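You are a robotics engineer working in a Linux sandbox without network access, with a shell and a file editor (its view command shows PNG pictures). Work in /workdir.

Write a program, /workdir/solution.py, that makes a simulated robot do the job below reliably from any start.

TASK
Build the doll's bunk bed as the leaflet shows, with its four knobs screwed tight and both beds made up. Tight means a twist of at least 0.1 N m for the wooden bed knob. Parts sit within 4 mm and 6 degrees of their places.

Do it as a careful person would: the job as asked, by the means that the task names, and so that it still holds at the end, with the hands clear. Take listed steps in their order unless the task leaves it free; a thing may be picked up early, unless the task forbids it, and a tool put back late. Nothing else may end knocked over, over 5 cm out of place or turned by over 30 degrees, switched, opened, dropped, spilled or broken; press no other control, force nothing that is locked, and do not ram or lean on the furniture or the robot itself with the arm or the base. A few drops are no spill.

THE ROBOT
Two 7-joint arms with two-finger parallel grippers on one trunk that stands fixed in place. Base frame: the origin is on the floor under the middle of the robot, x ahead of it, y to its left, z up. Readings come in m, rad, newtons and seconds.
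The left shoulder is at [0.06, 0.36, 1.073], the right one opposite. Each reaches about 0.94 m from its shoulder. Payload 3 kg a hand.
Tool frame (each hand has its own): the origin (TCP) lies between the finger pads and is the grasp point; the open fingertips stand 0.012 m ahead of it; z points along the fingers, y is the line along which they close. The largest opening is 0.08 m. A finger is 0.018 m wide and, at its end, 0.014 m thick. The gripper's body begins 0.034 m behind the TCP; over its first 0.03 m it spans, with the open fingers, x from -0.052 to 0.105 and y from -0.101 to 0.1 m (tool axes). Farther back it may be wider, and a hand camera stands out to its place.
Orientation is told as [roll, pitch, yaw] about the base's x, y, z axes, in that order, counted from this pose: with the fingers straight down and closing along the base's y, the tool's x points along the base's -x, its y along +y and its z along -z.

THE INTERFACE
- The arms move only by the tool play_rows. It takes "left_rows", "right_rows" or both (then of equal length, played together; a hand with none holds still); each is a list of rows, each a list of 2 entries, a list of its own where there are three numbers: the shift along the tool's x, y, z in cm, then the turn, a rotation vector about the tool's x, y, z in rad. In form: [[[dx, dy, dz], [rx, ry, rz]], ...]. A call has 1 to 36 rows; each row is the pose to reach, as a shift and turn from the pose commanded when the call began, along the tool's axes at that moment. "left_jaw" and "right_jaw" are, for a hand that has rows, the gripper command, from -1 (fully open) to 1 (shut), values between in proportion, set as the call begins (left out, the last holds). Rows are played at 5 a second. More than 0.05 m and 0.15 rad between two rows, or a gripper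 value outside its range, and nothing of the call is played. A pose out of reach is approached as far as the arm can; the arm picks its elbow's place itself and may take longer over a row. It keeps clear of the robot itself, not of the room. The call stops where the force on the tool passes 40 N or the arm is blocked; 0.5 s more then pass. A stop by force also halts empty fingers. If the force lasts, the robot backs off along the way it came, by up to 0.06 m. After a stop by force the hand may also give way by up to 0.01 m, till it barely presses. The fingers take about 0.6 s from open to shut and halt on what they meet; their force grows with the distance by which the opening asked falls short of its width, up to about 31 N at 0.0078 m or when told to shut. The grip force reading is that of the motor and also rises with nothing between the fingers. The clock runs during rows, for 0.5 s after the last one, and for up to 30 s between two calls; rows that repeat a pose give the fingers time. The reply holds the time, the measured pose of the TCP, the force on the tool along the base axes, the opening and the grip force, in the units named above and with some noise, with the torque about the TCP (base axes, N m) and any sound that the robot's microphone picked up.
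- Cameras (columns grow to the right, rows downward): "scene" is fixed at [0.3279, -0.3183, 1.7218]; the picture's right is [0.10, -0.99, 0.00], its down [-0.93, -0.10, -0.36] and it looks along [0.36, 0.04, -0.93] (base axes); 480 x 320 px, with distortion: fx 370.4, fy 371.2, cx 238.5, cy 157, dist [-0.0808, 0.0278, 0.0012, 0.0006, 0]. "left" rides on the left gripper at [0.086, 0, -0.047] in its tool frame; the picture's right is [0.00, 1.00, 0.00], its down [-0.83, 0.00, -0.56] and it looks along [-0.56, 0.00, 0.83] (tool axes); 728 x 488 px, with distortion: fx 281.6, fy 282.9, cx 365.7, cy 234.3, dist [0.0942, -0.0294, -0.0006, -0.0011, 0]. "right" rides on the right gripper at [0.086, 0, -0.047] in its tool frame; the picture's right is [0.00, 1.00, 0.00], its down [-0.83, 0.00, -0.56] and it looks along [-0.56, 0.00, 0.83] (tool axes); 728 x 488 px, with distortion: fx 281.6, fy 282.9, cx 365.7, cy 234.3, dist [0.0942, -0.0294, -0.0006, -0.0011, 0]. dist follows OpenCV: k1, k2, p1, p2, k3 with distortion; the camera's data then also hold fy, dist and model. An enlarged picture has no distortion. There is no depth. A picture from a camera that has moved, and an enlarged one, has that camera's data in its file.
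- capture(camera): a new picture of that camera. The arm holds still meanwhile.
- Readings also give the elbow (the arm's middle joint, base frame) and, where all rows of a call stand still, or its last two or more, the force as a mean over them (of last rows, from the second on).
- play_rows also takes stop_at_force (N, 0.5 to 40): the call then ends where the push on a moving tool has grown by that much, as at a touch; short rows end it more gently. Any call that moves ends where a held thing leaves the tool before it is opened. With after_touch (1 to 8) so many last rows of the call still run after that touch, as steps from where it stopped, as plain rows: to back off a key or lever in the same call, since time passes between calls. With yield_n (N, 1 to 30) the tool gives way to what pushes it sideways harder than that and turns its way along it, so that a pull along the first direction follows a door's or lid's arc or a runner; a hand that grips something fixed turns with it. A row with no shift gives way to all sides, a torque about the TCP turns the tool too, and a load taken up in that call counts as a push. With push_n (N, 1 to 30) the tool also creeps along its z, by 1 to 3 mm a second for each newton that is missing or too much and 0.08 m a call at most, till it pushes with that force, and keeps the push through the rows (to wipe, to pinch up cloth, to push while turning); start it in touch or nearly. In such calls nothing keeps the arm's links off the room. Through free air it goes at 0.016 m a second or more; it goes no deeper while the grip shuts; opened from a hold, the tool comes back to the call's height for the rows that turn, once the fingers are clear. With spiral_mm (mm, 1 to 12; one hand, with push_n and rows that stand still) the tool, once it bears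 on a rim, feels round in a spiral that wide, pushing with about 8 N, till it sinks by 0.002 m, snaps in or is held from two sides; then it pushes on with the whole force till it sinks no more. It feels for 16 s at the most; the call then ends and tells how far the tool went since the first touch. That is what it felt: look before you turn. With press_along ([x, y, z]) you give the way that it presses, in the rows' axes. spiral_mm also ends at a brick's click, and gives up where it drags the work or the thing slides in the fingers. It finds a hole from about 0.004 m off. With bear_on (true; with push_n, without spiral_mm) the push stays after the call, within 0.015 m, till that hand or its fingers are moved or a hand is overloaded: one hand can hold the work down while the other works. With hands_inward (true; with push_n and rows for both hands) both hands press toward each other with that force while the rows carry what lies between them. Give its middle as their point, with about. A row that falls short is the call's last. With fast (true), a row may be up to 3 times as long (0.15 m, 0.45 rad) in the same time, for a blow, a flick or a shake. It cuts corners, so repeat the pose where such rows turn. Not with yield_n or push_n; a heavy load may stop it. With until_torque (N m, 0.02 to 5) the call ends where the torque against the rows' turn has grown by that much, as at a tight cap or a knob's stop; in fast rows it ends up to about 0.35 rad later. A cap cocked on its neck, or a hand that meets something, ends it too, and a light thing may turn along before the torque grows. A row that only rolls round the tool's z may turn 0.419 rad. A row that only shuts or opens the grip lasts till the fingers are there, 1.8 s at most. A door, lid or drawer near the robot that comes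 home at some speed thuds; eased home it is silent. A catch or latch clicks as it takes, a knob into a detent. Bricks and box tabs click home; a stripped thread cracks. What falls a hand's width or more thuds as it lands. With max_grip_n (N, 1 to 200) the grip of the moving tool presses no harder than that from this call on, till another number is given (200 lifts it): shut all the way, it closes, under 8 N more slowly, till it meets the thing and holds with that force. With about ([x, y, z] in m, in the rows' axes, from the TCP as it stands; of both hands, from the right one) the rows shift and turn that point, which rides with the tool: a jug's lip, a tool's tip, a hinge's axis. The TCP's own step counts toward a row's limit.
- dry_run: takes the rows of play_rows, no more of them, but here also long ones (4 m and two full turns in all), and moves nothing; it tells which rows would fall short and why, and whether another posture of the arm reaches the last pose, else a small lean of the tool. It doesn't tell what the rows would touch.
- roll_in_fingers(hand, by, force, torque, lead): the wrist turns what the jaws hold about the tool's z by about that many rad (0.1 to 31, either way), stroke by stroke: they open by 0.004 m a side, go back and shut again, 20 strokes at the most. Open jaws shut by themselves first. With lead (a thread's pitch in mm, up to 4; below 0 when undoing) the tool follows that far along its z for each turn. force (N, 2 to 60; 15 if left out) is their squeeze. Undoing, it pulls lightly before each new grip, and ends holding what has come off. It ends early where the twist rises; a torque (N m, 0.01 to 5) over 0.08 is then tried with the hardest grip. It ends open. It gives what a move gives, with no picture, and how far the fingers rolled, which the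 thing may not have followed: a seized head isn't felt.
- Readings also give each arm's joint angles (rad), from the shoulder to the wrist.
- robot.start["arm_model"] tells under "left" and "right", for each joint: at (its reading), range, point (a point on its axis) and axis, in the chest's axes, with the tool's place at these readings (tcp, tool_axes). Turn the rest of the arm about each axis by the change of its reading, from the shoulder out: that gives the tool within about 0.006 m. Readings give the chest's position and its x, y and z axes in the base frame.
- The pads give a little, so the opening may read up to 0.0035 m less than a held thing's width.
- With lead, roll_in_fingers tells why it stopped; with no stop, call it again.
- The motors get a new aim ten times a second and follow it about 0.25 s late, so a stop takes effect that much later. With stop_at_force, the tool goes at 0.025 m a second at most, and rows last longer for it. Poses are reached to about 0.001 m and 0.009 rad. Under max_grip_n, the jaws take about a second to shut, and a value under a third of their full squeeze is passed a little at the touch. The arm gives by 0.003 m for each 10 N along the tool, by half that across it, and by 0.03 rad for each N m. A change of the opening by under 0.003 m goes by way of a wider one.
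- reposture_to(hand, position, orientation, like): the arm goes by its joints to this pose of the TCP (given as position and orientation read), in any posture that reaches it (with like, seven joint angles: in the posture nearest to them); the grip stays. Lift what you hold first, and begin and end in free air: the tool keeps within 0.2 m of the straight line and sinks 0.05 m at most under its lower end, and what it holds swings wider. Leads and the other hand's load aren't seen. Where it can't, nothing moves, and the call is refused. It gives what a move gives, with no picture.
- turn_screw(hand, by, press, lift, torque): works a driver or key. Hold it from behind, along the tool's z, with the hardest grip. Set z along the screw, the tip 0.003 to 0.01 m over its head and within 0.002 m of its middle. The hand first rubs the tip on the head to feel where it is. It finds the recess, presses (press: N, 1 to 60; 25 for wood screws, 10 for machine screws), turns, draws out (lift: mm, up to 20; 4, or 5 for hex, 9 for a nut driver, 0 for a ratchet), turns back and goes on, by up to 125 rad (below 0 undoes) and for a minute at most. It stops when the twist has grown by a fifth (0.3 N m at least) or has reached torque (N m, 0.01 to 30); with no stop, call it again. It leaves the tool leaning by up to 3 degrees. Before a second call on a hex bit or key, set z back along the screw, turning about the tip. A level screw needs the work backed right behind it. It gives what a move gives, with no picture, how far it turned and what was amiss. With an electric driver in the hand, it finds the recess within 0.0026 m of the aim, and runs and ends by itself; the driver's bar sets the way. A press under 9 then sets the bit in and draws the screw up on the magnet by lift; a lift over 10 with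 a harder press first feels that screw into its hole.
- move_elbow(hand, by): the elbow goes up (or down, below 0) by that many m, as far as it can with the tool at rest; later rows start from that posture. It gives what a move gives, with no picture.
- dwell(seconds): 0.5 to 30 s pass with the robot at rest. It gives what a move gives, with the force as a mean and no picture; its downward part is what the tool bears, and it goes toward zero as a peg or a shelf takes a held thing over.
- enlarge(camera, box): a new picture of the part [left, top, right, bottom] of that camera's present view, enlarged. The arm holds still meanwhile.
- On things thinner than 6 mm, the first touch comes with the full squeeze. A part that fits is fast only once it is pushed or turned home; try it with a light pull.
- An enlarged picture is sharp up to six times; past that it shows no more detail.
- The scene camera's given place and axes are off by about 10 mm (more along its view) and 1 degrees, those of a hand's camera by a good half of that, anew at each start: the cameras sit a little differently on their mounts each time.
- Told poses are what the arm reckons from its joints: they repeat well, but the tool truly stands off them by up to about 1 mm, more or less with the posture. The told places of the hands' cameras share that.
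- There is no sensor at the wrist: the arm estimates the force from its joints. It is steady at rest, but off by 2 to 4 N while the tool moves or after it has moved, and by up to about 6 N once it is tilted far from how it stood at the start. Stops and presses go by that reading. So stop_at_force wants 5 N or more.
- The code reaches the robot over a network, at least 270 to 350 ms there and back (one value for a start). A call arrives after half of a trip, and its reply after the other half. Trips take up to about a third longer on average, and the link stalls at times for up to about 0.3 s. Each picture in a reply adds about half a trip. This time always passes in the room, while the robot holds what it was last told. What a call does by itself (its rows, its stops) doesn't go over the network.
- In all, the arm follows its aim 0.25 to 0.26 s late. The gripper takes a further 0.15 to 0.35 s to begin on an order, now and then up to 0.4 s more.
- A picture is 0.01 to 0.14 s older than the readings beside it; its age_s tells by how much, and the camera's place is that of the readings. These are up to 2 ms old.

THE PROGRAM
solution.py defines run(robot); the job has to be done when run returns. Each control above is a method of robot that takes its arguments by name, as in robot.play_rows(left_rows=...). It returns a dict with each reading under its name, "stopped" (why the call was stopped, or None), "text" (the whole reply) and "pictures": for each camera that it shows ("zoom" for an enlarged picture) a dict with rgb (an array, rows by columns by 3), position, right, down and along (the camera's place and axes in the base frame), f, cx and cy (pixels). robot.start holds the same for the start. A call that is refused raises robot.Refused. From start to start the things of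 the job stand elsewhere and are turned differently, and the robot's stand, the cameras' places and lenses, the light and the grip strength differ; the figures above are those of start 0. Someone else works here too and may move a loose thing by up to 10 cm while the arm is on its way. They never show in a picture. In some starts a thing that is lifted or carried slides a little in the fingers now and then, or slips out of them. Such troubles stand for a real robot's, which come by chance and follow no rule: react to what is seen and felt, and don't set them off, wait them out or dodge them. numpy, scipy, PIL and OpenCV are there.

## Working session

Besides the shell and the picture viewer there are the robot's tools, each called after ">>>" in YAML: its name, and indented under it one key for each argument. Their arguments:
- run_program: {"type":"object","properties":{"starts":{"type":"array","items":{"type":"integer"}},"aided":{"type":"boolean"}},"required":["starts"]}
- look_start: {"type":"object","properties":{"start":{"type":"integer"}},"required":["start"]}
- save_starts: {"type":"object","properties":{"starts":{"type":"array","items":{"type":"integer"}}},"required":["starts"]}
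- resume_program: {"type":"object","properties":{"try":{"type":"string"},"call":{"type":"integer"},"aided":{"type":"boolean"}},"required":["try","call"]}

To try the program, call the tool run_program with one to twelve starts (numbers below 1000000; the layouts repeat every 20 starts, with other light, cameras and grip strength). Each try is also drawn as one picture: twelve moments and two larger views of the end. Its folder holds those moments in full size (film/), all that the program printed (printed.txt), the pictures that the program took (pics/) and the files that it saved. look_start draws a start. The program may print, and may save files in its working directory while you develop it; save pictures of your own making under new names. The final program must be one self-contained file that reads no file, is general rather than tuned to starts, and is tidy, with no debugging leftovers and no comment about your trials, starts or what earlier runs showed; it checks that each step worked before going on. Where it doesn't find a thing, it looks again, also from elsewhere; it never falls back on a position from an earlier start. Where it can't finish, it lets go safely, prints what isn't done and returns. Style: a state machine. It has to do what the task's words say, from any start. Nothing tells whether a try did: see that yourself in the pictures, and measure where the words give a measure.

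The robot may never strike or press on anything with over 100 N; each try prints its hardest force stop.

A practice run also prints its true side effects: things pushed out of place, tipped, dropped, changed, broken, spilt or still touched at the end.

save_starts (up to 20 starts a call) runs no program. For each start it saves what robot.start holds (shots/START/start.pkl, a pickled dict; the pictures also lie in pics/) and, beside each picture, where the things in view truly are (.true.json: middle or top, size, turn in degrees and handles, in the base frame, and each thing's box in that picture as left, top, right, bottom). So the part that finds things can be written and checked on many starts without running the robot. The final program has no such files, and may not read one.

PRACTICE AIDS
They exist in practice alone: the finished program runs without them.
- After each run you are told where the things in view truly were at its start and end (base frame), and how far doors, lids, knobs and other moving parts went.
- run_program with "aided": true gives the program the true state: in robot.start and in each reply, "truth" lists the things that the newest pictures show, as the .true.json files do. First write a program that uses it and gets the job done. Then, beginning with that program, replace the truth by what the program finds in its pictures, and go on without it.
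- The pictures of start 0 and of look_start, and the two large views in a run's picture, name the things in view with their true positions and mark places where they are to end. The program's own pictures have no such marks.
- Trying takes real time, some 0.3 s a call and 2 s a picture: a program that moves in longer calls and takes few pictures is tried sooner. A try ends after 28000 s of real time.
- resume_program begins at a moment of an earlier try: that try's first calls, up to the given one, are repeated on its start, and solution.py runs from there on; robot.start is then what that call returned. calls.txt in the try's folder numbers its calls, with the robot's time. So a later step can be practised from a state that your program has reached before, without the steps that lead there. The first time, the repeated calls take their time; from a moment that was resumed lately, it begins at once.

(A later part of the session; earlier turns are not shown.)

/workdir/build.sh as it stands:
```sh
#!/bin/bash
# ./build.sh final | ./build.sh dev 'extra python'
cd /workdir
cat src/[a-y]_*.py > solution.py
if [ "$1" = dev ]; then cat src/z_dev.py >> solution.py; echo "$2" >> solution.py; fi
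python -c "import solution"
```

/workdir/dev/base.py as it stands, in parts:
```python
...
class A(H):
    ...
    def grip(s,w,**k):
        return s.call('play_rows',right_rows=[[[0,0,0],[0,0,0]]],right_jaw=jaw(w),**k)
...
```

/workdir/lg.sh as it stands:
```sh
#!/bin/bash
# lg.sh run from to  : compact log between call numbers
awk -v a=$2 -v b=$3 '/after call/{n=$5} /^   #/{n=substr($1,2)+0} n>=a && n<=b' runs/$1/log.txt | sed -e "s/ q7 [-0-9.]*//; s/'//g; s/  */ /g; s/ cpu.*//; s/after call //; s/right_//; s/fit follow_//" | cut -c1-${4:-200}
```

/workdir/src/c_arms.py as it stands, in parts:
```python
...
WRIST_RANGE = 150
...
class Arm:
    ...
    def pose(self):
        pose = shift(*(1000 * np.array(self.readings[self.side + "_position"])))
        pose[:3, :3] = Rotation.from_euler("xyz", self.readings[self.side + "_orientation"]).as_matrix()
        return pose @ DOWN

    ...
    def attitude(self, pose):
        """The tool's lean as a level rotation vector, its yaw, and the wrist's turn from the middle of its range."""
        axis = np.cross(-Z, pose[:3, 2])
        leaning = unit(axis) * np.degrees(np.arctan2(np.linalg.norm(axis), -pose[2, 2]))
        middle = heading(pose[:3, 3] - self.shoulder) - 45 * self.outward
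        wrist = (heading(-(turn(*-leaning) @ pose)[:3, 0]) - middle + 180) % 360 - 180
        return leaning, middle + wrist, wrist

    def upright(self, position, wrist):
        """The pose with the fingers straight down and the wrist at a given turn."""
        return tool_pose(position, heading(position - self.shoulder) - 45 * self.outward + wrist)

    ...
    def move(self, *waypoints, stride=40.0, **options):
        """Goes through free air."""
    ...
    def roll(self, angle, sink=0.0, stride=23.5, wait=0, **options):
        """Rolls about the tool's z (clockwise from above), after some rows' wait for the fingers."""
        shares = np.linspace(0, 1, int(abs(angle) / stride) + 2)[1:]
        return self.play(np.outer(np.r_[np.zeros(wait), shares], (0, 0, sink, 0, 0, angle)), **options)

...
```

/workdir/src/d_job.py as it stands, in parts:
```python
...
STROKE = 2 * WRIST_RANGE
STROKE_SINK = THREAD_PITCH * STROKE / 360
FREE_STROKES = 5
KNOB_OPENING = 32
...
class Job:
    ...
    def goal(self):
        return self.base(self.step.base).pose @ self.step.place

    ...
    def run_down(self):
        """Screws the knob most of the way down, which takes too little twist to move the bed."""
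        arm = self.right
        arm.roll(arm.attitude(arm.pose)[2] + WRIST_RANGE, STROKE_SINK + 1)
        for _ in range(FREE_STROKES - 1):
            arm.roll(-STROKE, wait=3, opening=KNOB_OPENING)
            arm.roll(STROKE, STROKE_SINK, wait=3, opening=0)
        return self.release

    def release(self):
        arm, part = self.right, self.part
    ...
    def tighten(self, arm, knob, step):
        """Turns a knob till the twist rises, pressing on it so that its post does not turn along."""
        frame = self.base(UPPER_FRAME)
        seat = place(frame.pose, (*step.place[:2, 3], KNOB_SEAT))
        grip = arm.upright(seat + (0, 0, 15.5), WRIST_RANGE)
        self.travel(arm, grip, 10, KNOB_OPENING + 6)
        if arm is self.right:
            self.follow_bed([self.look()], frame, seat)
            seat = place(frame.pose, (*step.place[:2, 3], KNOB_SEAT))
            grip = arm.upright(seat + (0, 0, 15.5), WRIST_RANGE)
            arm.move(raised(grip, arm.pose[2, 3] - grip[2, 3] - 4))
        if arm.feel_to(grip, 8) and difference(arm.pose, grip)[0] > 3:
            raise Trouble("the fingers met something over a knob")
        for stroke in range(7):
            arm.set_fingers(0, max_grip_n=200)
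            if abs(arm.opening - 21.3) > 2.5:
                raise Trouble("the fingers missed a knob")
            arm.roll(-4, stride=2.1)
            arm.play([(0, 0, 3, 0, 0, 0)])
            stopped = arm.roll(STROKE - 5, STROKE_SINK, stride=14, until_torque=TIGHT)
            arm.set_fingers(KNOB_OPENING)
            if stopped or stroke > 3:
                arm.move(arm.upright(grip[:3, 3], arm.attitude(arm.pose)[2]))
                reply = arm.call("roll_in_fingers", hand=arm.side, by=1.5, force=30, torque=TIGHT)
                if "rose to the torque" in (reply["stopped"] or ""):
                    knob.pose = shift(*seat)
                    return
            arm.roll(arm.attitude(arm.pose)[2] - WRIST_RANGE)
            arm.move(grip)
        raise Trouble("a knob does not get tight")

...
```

View /workdir/runs/016_start3/film.png

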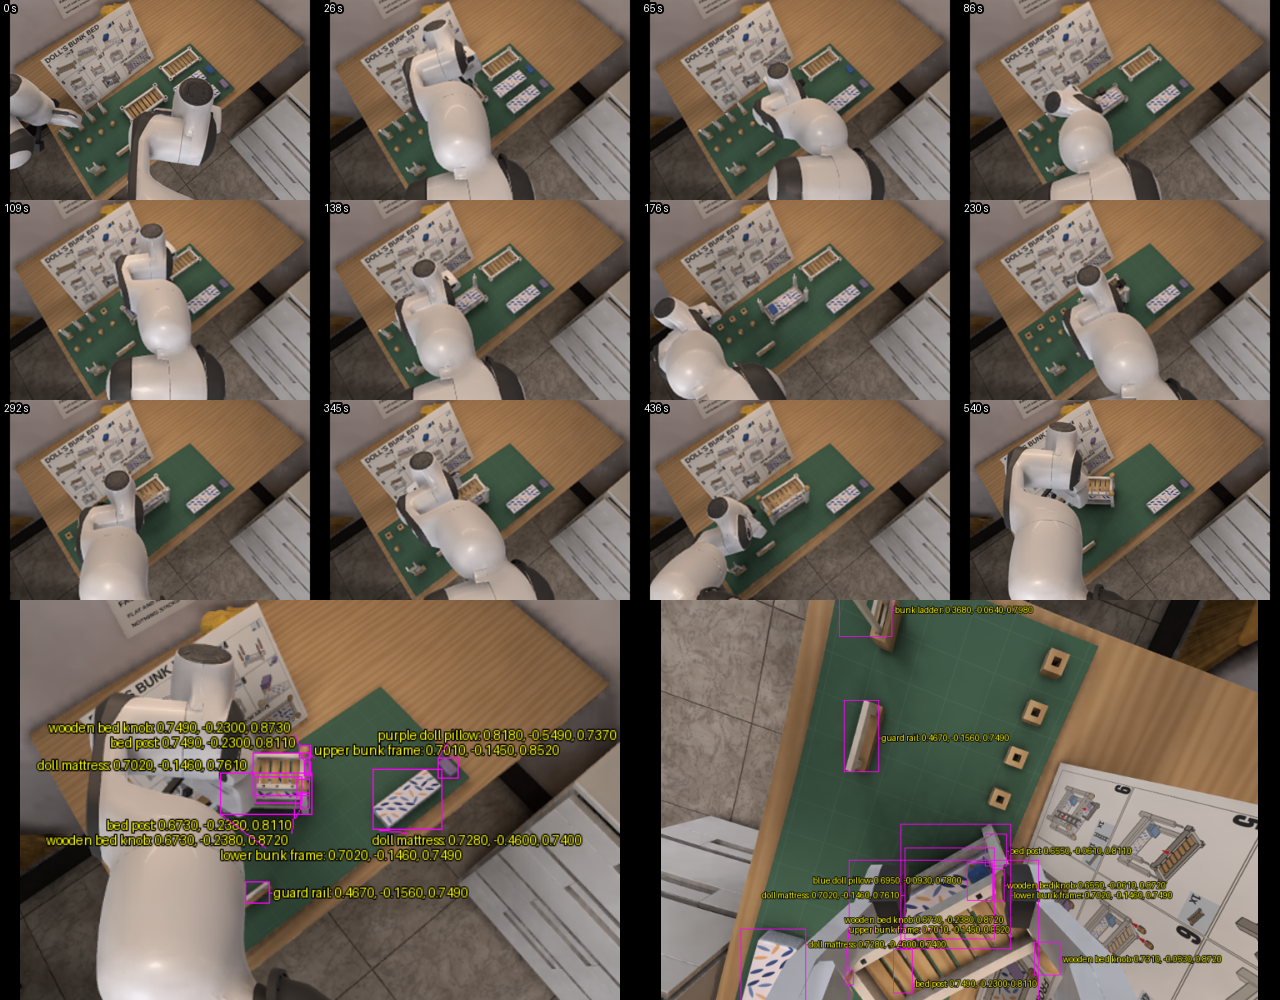

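```bash
cd /workdir; python - <<'E'
p='src/d_job.py'; s=open(p).read()
old=s[s.index("        arm.roll(arm.attitude(arm.pose)[2] + WRIST_RANGE, STROKE_SINK + 1)"):s.index("        return self.release\n\n    def release")]
s=s.replace(old,'''        arm.roll(arm.attitude(arm.pose)[2] + WRIST_RANGE, STROKE_SINK + 0.5)
        for _ in range(FREE_STROKES - 1):
            arm.roll(-STROKE, arm.pose[2, 3] - self.goal[2, 3] - 12, wait=3, opening=KNOB_OPENING)
            if arm.roll(STROKE, STROKE_SINK, wait=3, opening=0):
                break
''')
open(p,'w').write(s)
E
./build.sh dev 'STOP=lambda job,name: name in ("give_up",) or job.tries>=1 or job.right.readings["t"]>1100
RESUME="/workdir/runs/015_start3/s184_choose.pkl"'
```

```text
(no output)
```

>>> resume_program:
  try: "015_start3"
  call: 183

```text
start 3: the program ran to its end; ended at 579 s after 59 calls; force stops 0; side effects: db upper is still touched; picture: runs/017_start3/film.png
truly, at the start (base frame, m): upper bunk frame middle [0.898, -0.339, 0.737], turned -45.0 degrees; bed post middle [0.488, 0.099, 0.788], turned -45.0 degrees; bed post middle [0.53, 0.057, 0.788], turned -45.0 degrees; bed post middle [0.573, 0.014, 0.788], turned -45.0 degrees; bed post middle [0.615, -0.028, 0.788], turned -45.0 degrees; doll mattress middle [0.795, -0.392, 0.74], turned -45.0 degrees; blue doll pillow middle [0.885, -0.482, 0.737], turned -45.0 degrees; doll mattress middle [0.728, -0.46, 0.74], turned -45.0 degrees; purple doll pillow middle [0.818, -0.549, 0.737], turned -45.0 degrees; guard rail middle [0.467, -0.156, 0.749], turned -45.0 degrees; bunk ladder middle [0.368, -0.064, 0.798], turned -45.0 degrees; wooden bed knob middle [0.438, 0.049, 0.739], turned -45.0 degrees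; wooden bed knob middle [0.481, 0.007, 0.739], turned -45.0 degrees; wooden bed knob middle [0.523, -0.035, 0.739], turned -45.0 degrees; wooden bed knob middle [0.566, -0.078, 0.739], turned -45.0 degrees; lower bunk frame middle [0.668, -0.202, 0.749], turned -45.0 degrees
truly, at the end (base frame, m): upper bunk frame middle [0.641, -0.189, 0.852], turned -54.0 degrees; bed post middle [0.559, -0.14, 0.811], turned -54.0 degrees; bed post middle [0.664, -0.284, 0.811], turned -54.0 degrees; bed post middle [0.621, -0.095, 0.811], turned -54.0 degrees; bed post middle [0.726, -0.239, 0.811], turned -54.0 degrees; doll mattress middle [0.644, -0.191, 0.761], turned -54.0 degrees; blue doll pillow middle [0.612, -0.147, 0.78], turned -54.0 degrees; doll mattress middle [0.728, -0.46, 0.74], turned -45.0 degrees; purple doll pillow middle [0.818, -0.549, 0.737], turned -45.0 degrees; guard rail middle [0.467, -0.156, 0.749], turned -45.0 degrees; bunk ladder middle [0.368, -0.064, 0.798], turned -45.0 degrees; wooden bed knob middle [0.664, -0.284, 0.871], turned 118.0 degrees; wooden bed knob middle [0.56, -0.14, 0.872], turned -36.0 degrees; wooden bed knob middle [0.726, -0.239, 0.872], turned 42.0 degrees; lower bunk frame middle [0.642, -0.189, 0.749], turned -54.0 degrees; green project board middle [0.647, -0.223, 0.738], turned -45.0 degrees
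tighten_knobs: the fingers missed a knob
t 579.1 calls 243 cpu 9
```

```bash
cd /workdir; ./lg.sh 017_start3 206 300 260
```

```text
== seat 206 step knob/5
 #207 t=479.4 r 5 {stop_at_force: 6} [ 92.8 63.4 149.4] wr 148 w 20.9 F [0.5, 1.0, 5.0] Tz -0.02 
== run_down 207 step knob/5
 #208 t=482.8 r 13 {} [ 92.6 63.1 147.9] wr -150 w 20.9 F [2.4, 2.2, 3.9] Tz 0.08 
 #209 t=487.0 r 16 {jaw: 0.2} [ 91.9 63.2 146.7] wr 150 w 31.9 F [0.8, 1.8, 0.7] Tz -0.06 
 #210 t=491.4 r 16 {jaw: 1.0} [ 92.3 62.9 145.4] wr -150 w 21.7 F [0.8, 1.4, -0.9] Tz -0.05 
 #211 t=496.0 r 16 {jaw: 0.2} [ 91.9 62.9 149.9] wr 150 w 32.7 F [1.0, 2.5, 0.8] Tz -0.09 
 #212 t=500.4 r 16 {jaw: 1.0} [ 92.6 62.3 148.8] wr -150 w 20.5 F [0.7, 1.0, 0.3] Tz -0.04 
 #213 t=504.8 r 16 {jaw: 0.2} [ 92.3 63. 149.6] wr 151 w 31.5 F [1.5, 0.3, 2.4] Tz -0.07 
 #214 t=509.3 r 16 {jaw: 1.0} [ 91.8 63.1 148.5] wr -150 w 20.9 F [2.0, 1.9, 2.9] Tz 0.0 
 #215 t=513.5 r 16 {jaw: 0.2} [ 92.1 62.9 149.1] wr 151 w 31.9 F [0.1, 1.5, 0.7] Tz 0.02 
 #216 t=518.0 r 16 {jaw: 1.0} [ 92.1 62.8 147.8] wr -150 w 21.3 F [1.4, 1.2, 0.8] Tz -0.03 
== release 216 step knob/5
 #217 t=519.8 r 1 {jaw: 0.2} [ 92.1 62.9 147.9] wr -150 w 32.3 F [-0.2, 1.8, 0.9] Tz -0.01 
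 #218 t=521.6 r 5 {} [ 92.8 62.4 189.3] wr -150 w 32.3 F [1.4, 2.4, 0.8] Tz -0.02 
== check 218 step knob/5
 bed upper frame v[219] sup 0.91 [ 0.6 29. 113.2 0. 0. -1.6] moved [-0.8 0.3 -0.7 0. 0. 0.5]
 fit check knob v[219] sup 0.92 [ 90.9 64.6 133. 0. -0. 158.3] moved [-0.2 -0.2 0.9 -0. -0. -0.1]
== choose 219 step mattress/4
== tighten_knobs 219 step mattress/4
 #220 t=527.1 r 20 {} [117.7 37.4 185.1] wr 10 w 32.3 F [1.6, 1.6, 0.3] Tz -0.11 
 #221 t=530.5 r 13 {} [130.7 25.6 183.6] wr 90 w 32.3 F [3.2, 2.2, 0.8] Tz 0.01 
 #222 t=535.6 l 21 {left_jaw: 1.0} [-80.7 31.2 175.3] wr 41 w 0.0 F [0.0, -1.2, -0.6] Tz 0.16 
 #223 t=538.5 l 10 {stop_at_force: 6.0} [-80.3 31.6 145.6] wr 41 w 0.0 F [-0.2, 0.2, 0.2] Tz 0.27 stopped in row 10 (left hand): the force on the tool changed by as much as was asked; the commanded pose now lies on the rows lin 
 #224 t=540.5 l 6 {push_n: 10, bear_on: True} [-79.8 31.9 145.6] wr 41 w 0.0 F [-1.5, -0.8, 10.6] Tz 0.22 
 #225 t=543.4 r 10 {jaw: 0.05} [ 88.7 -11.2 172.5] wr 150 w 38.4 F [1.6, 1.4, 1.5] Tz 0.01 
 bed upper frame v[226] sup 0.88 [ 0.9 30.6 113.8 0. 0. -1.7] moved [ 0.3 1.6 -0.2 0. 0. -0. ]
 #227 t=545.3 r 1 {} [ 88.9 -10.5 169. ] wr 150 w 38.4 F [0.3, 2.4, -0.1] Tz 0.03 
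 #228 t=547.3 r 6 {stop_at_force: 8} [ 88.4 -9.8 145.1] wr 150 w 38.4 F [2.1, 3.6, 0.5] Tz -0.04 
 #229 t=548.7 r 1 {max_grip_n: 200, jaw: 1.0} [ 88.6 -10. 145.4] wr 150 w 21.3 F [3.3, 0.7, 1.4] Tz -0.05 
 #230 t=549.9 r 2 {} [ 88.7 -9.4 145.5] wr 154 w 21.3 F [1.9, -0.8, 0.3] Tz 0.0 
 #231 t=550.9 r 1 {} [ 89.1 -9.2 145.6] wr 154 w 21.3 F [0.0, -0.3, 4.7] Tz 0.0 
 #232 t=556.2 r 22 {until_torque: 0.22} [ 89.2 -9.8 144. ] wr -141 w 20.9 F [0.9, 2.4, 8.8] Tz -0.06 
 #233 t=558.0 r 1 {jaw: 0.2} [ 89.4 -9.3 144.3] wr -141 w 31.9 F [1.6, 1.7, 3.1] Tz -0.03 
 #234 t=561.4 r 13 {} [ 87.8 -8.6 141. ] wr 150 w 32.3 F [2.6, 2.9, 1.4] Tz -0.15 
 #235 t=562.4 r 1 {} [ 89.9 -11. 145.9] wr 149 w 31.9 F [0.8, 1.1, 0.4] Tz -0.1 
 #236 t=563.8 r 1 {max_grip_n: 200, jaw: 1.0} [ 89.5 -10.9 146.1] wr 150 w 21.3 F [0.6, 1.9, 0.3] Tz -0.1 
 #237 t=565.0 r 2 {} [ 89. -11. 146.] wr 154 w 21.3 F [1.4, 2.3, 0.1] Tz -0.07 
 #238 t=566.0 r 1 {} [ 89.4 -10.4 146. ] wr 154 w 21.3 F [0.4, 2.5, 4.0] Tz -0.04 
 #239 t=571.2 r 22 {until_torque: 0.22} [ 88.6 -9. 144.3] wr -141 w 20.9 F [-0.4, 3.6, 5.2] Tz 0.0 
 #240 t=573.1 r 1 {jaw: 0.2} [ 88.2 -8.9 144.6] wr -142 w 31.9 F [1.6, -0.5, 1.1] Tz 0.02 
 #241 t=576.7 r 13 {} [ 89.9 -11.3 141.9] wr 150 w 31.9 F [1.1, 0.8, 1.6] Tz -0.03 
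 #242 t=577.7 r 1 {} [ 89.6 -10.8 144.1] wr 150 w 31.2 F [4.1, -1.8, -1.3] Tz -0.07 
 #243 t=579.1 r 1 {max_grip_n: 200, jaw: 1.0} [ 88.2 -9.8 145.2] wr 150 w 0.0 F [3.0, 2.2, 2.4] Tz -0.08 
TROUBLE the fingers missed a knob
== recover 243 step mattress/4
```

View /workdir/runs/017_start3/film.png

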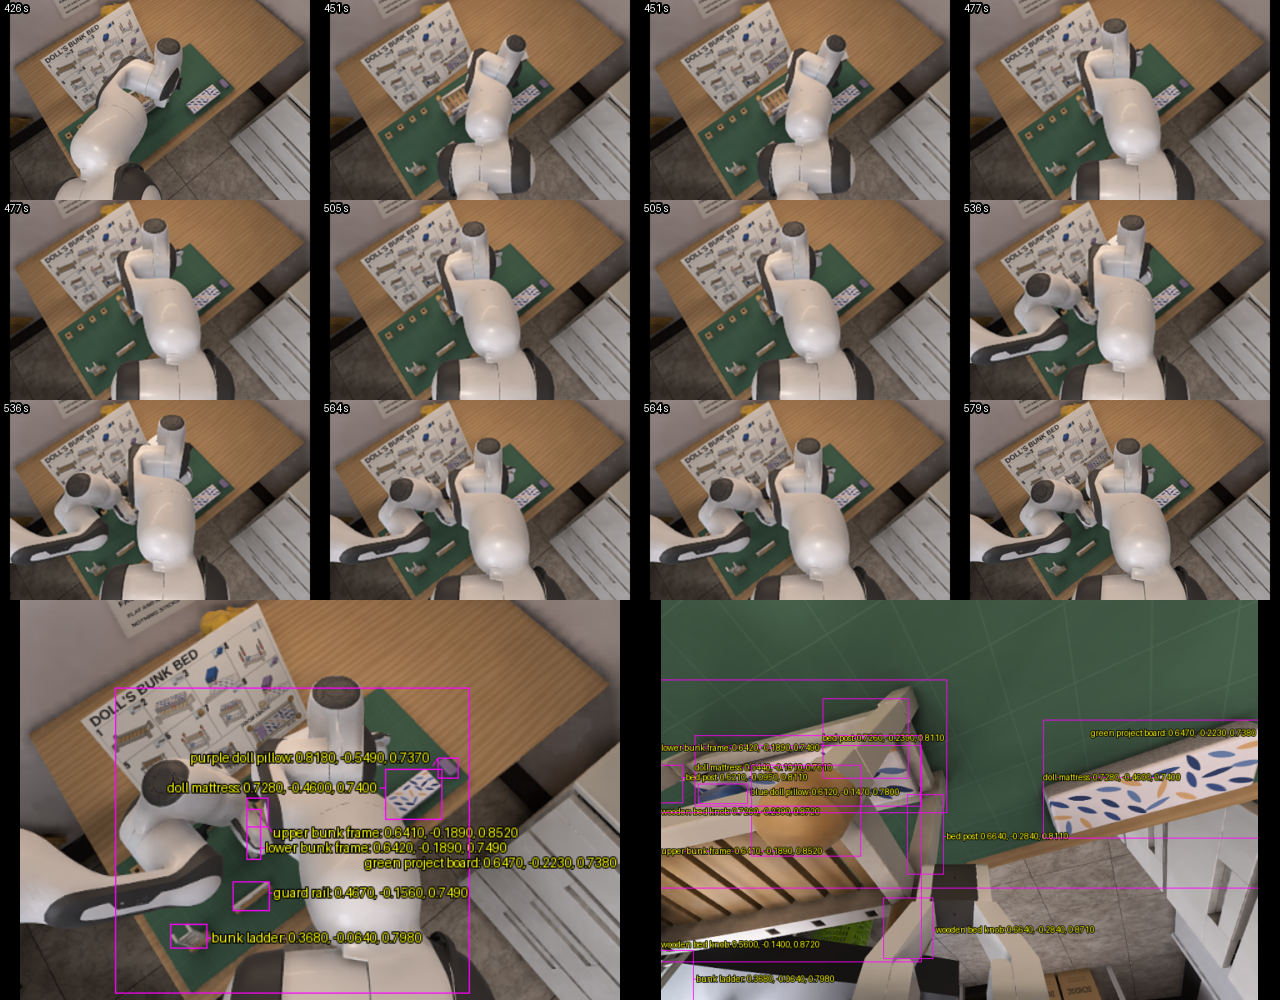

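```bash
cd /workdir; python - <<'E'
p='src/d_job.py'; s=open(p).read()
s=s.replace("seat + (0, 0, 15.5)","seat + (0, 0, 17.5)")
s=s.replace('''            if stopped or stroke > 3:
                arm.move(arm.upright(grip[:3, 3], arm.attitude(arm.pose)[2]))
''','''            arm.move(arm.upright(grip[:3, 3], arm.attitude(arm.pose)[2]))
            if stopped or stroke > 3:
''')
open(p,'w').write(s)
E
./build.sh dev 'STOP=lambda job,name: name in ("give_up",) or job.tries>=1 or job.right.readings["t"]>1100
RESUME="/workdir/runs/017_start3/s219_choose.pkl"'; tail -62 runs/017_start3/calls.txt | sed -n '1,5p;36,40p'
```

```text
181 425.0 s play_rows
182 426.4 s play_rows
183 428.2 s play_rows
184 438.5 s play_rows
185 438.8 s capture
216 519.8 s play_rows
217 521.6 s play_rows
218 521.9 s capture
219 527.1 s play_rows
220 530.5 s play_rows
```

>>> resume_program:
  try: "017_start3"
  call: 218

```text
start 3: the program ran to its end; ended at 1003 s after 202 calls; force stops 0; side effects: none; picture: runs/018_start3/film.png
truly, at the start (base frame, m): upper bunk frame middle [0.898, -0.339, 0.737], turned -45.0 degrees; bed post middle [0.488, 0.099, 0.788], turned -45.0 degrees; bed post middle [0.53, 0.057, 0.788], turned -45.0 degrees; bed post middle [0.573, 0.014, 0.788], turned -45.0 degrees; bed post middle [0.615, -0.028, 0.788], turned -45.0 degrees; doll mattress middle [0.795, -0.392, 0.74], turned -45.0 degrees; blue doll pillow middle [0.885, -0.482, 0.737], turned -45.0 degrees; doll mattress middle [0.728, -0.46, 0.74], turned -45.0 degrees; purple doll pillow middle [0.818, -0.549, 0.737], turned -45.0 degrees; guard rail middle [0.467, -0.156, 0.749], turned -45.0 degrees; bunk ladder middle [0.368, -0.064, 0.798], turned -45.0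 degrees; wooden bed knob middle [0.438, 0.049, 0.739], turned -45.0 degrees; wooden bed knob middle [0.481, 0.007, 0.739], turned -45.0 degrees; wooden bed knob middle [0.523, -0.035, 0.739], turned -45.0 degrees; wooden bed knob middle [0.566, -0.078, 0.739], turned -45.0 degrees; lower bunk frame middle [0.668, -0.202, 0.749], turned -45.0 degrees
truly, at the end (base frame, m): upper bunk frame middle [0.67, -0.199, 0.852], turned -47.0 degrees; bed post middle [0.582, -0.159, 0.811], turned -50.0 degrees; bed post middle [0.702, -0.29, 0.811], turned -48.0 degrees; bed post middle [0.638, -0.107, 0.811], turned -51.0 degrees; bed post middle [0.758, -0.239, 0.811], turned -52.0 degrees; doll mattress middle [0.671, -0.199, 0.761], turned -47.0 degrees; blue doll pillow middle [0.633, -0.158, 0.78], turned -48.0 degrees; doll mattress middle [0.67, -0.2, 0.86], turned -47.0 degrees; purple doll pillow middle [0.632, -0.159, 0.879], turned -47.0 degrees; guard rail middle [0.629, -0.206, 0.869], turned -47.0 degrees; bunk ladder middle [0.677, -0.266, 0.798], turned -46.0 degrees; wooden bed knob middle [0.702, -0.29, 0.87], turned -27.0 degrees; wooden bed knob middle [0.638, -0.107, 0.87], turned -102.0 degrees; wooden bed knob middle [0.582, -0.159, 0.87], turned -41.0 degrees; wooden bed knob middle [0.758, -0.239, 0.87], turned -23.0 degrees
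The bunk bed is built.
t 1003.3 calls 421 cpu 9
```

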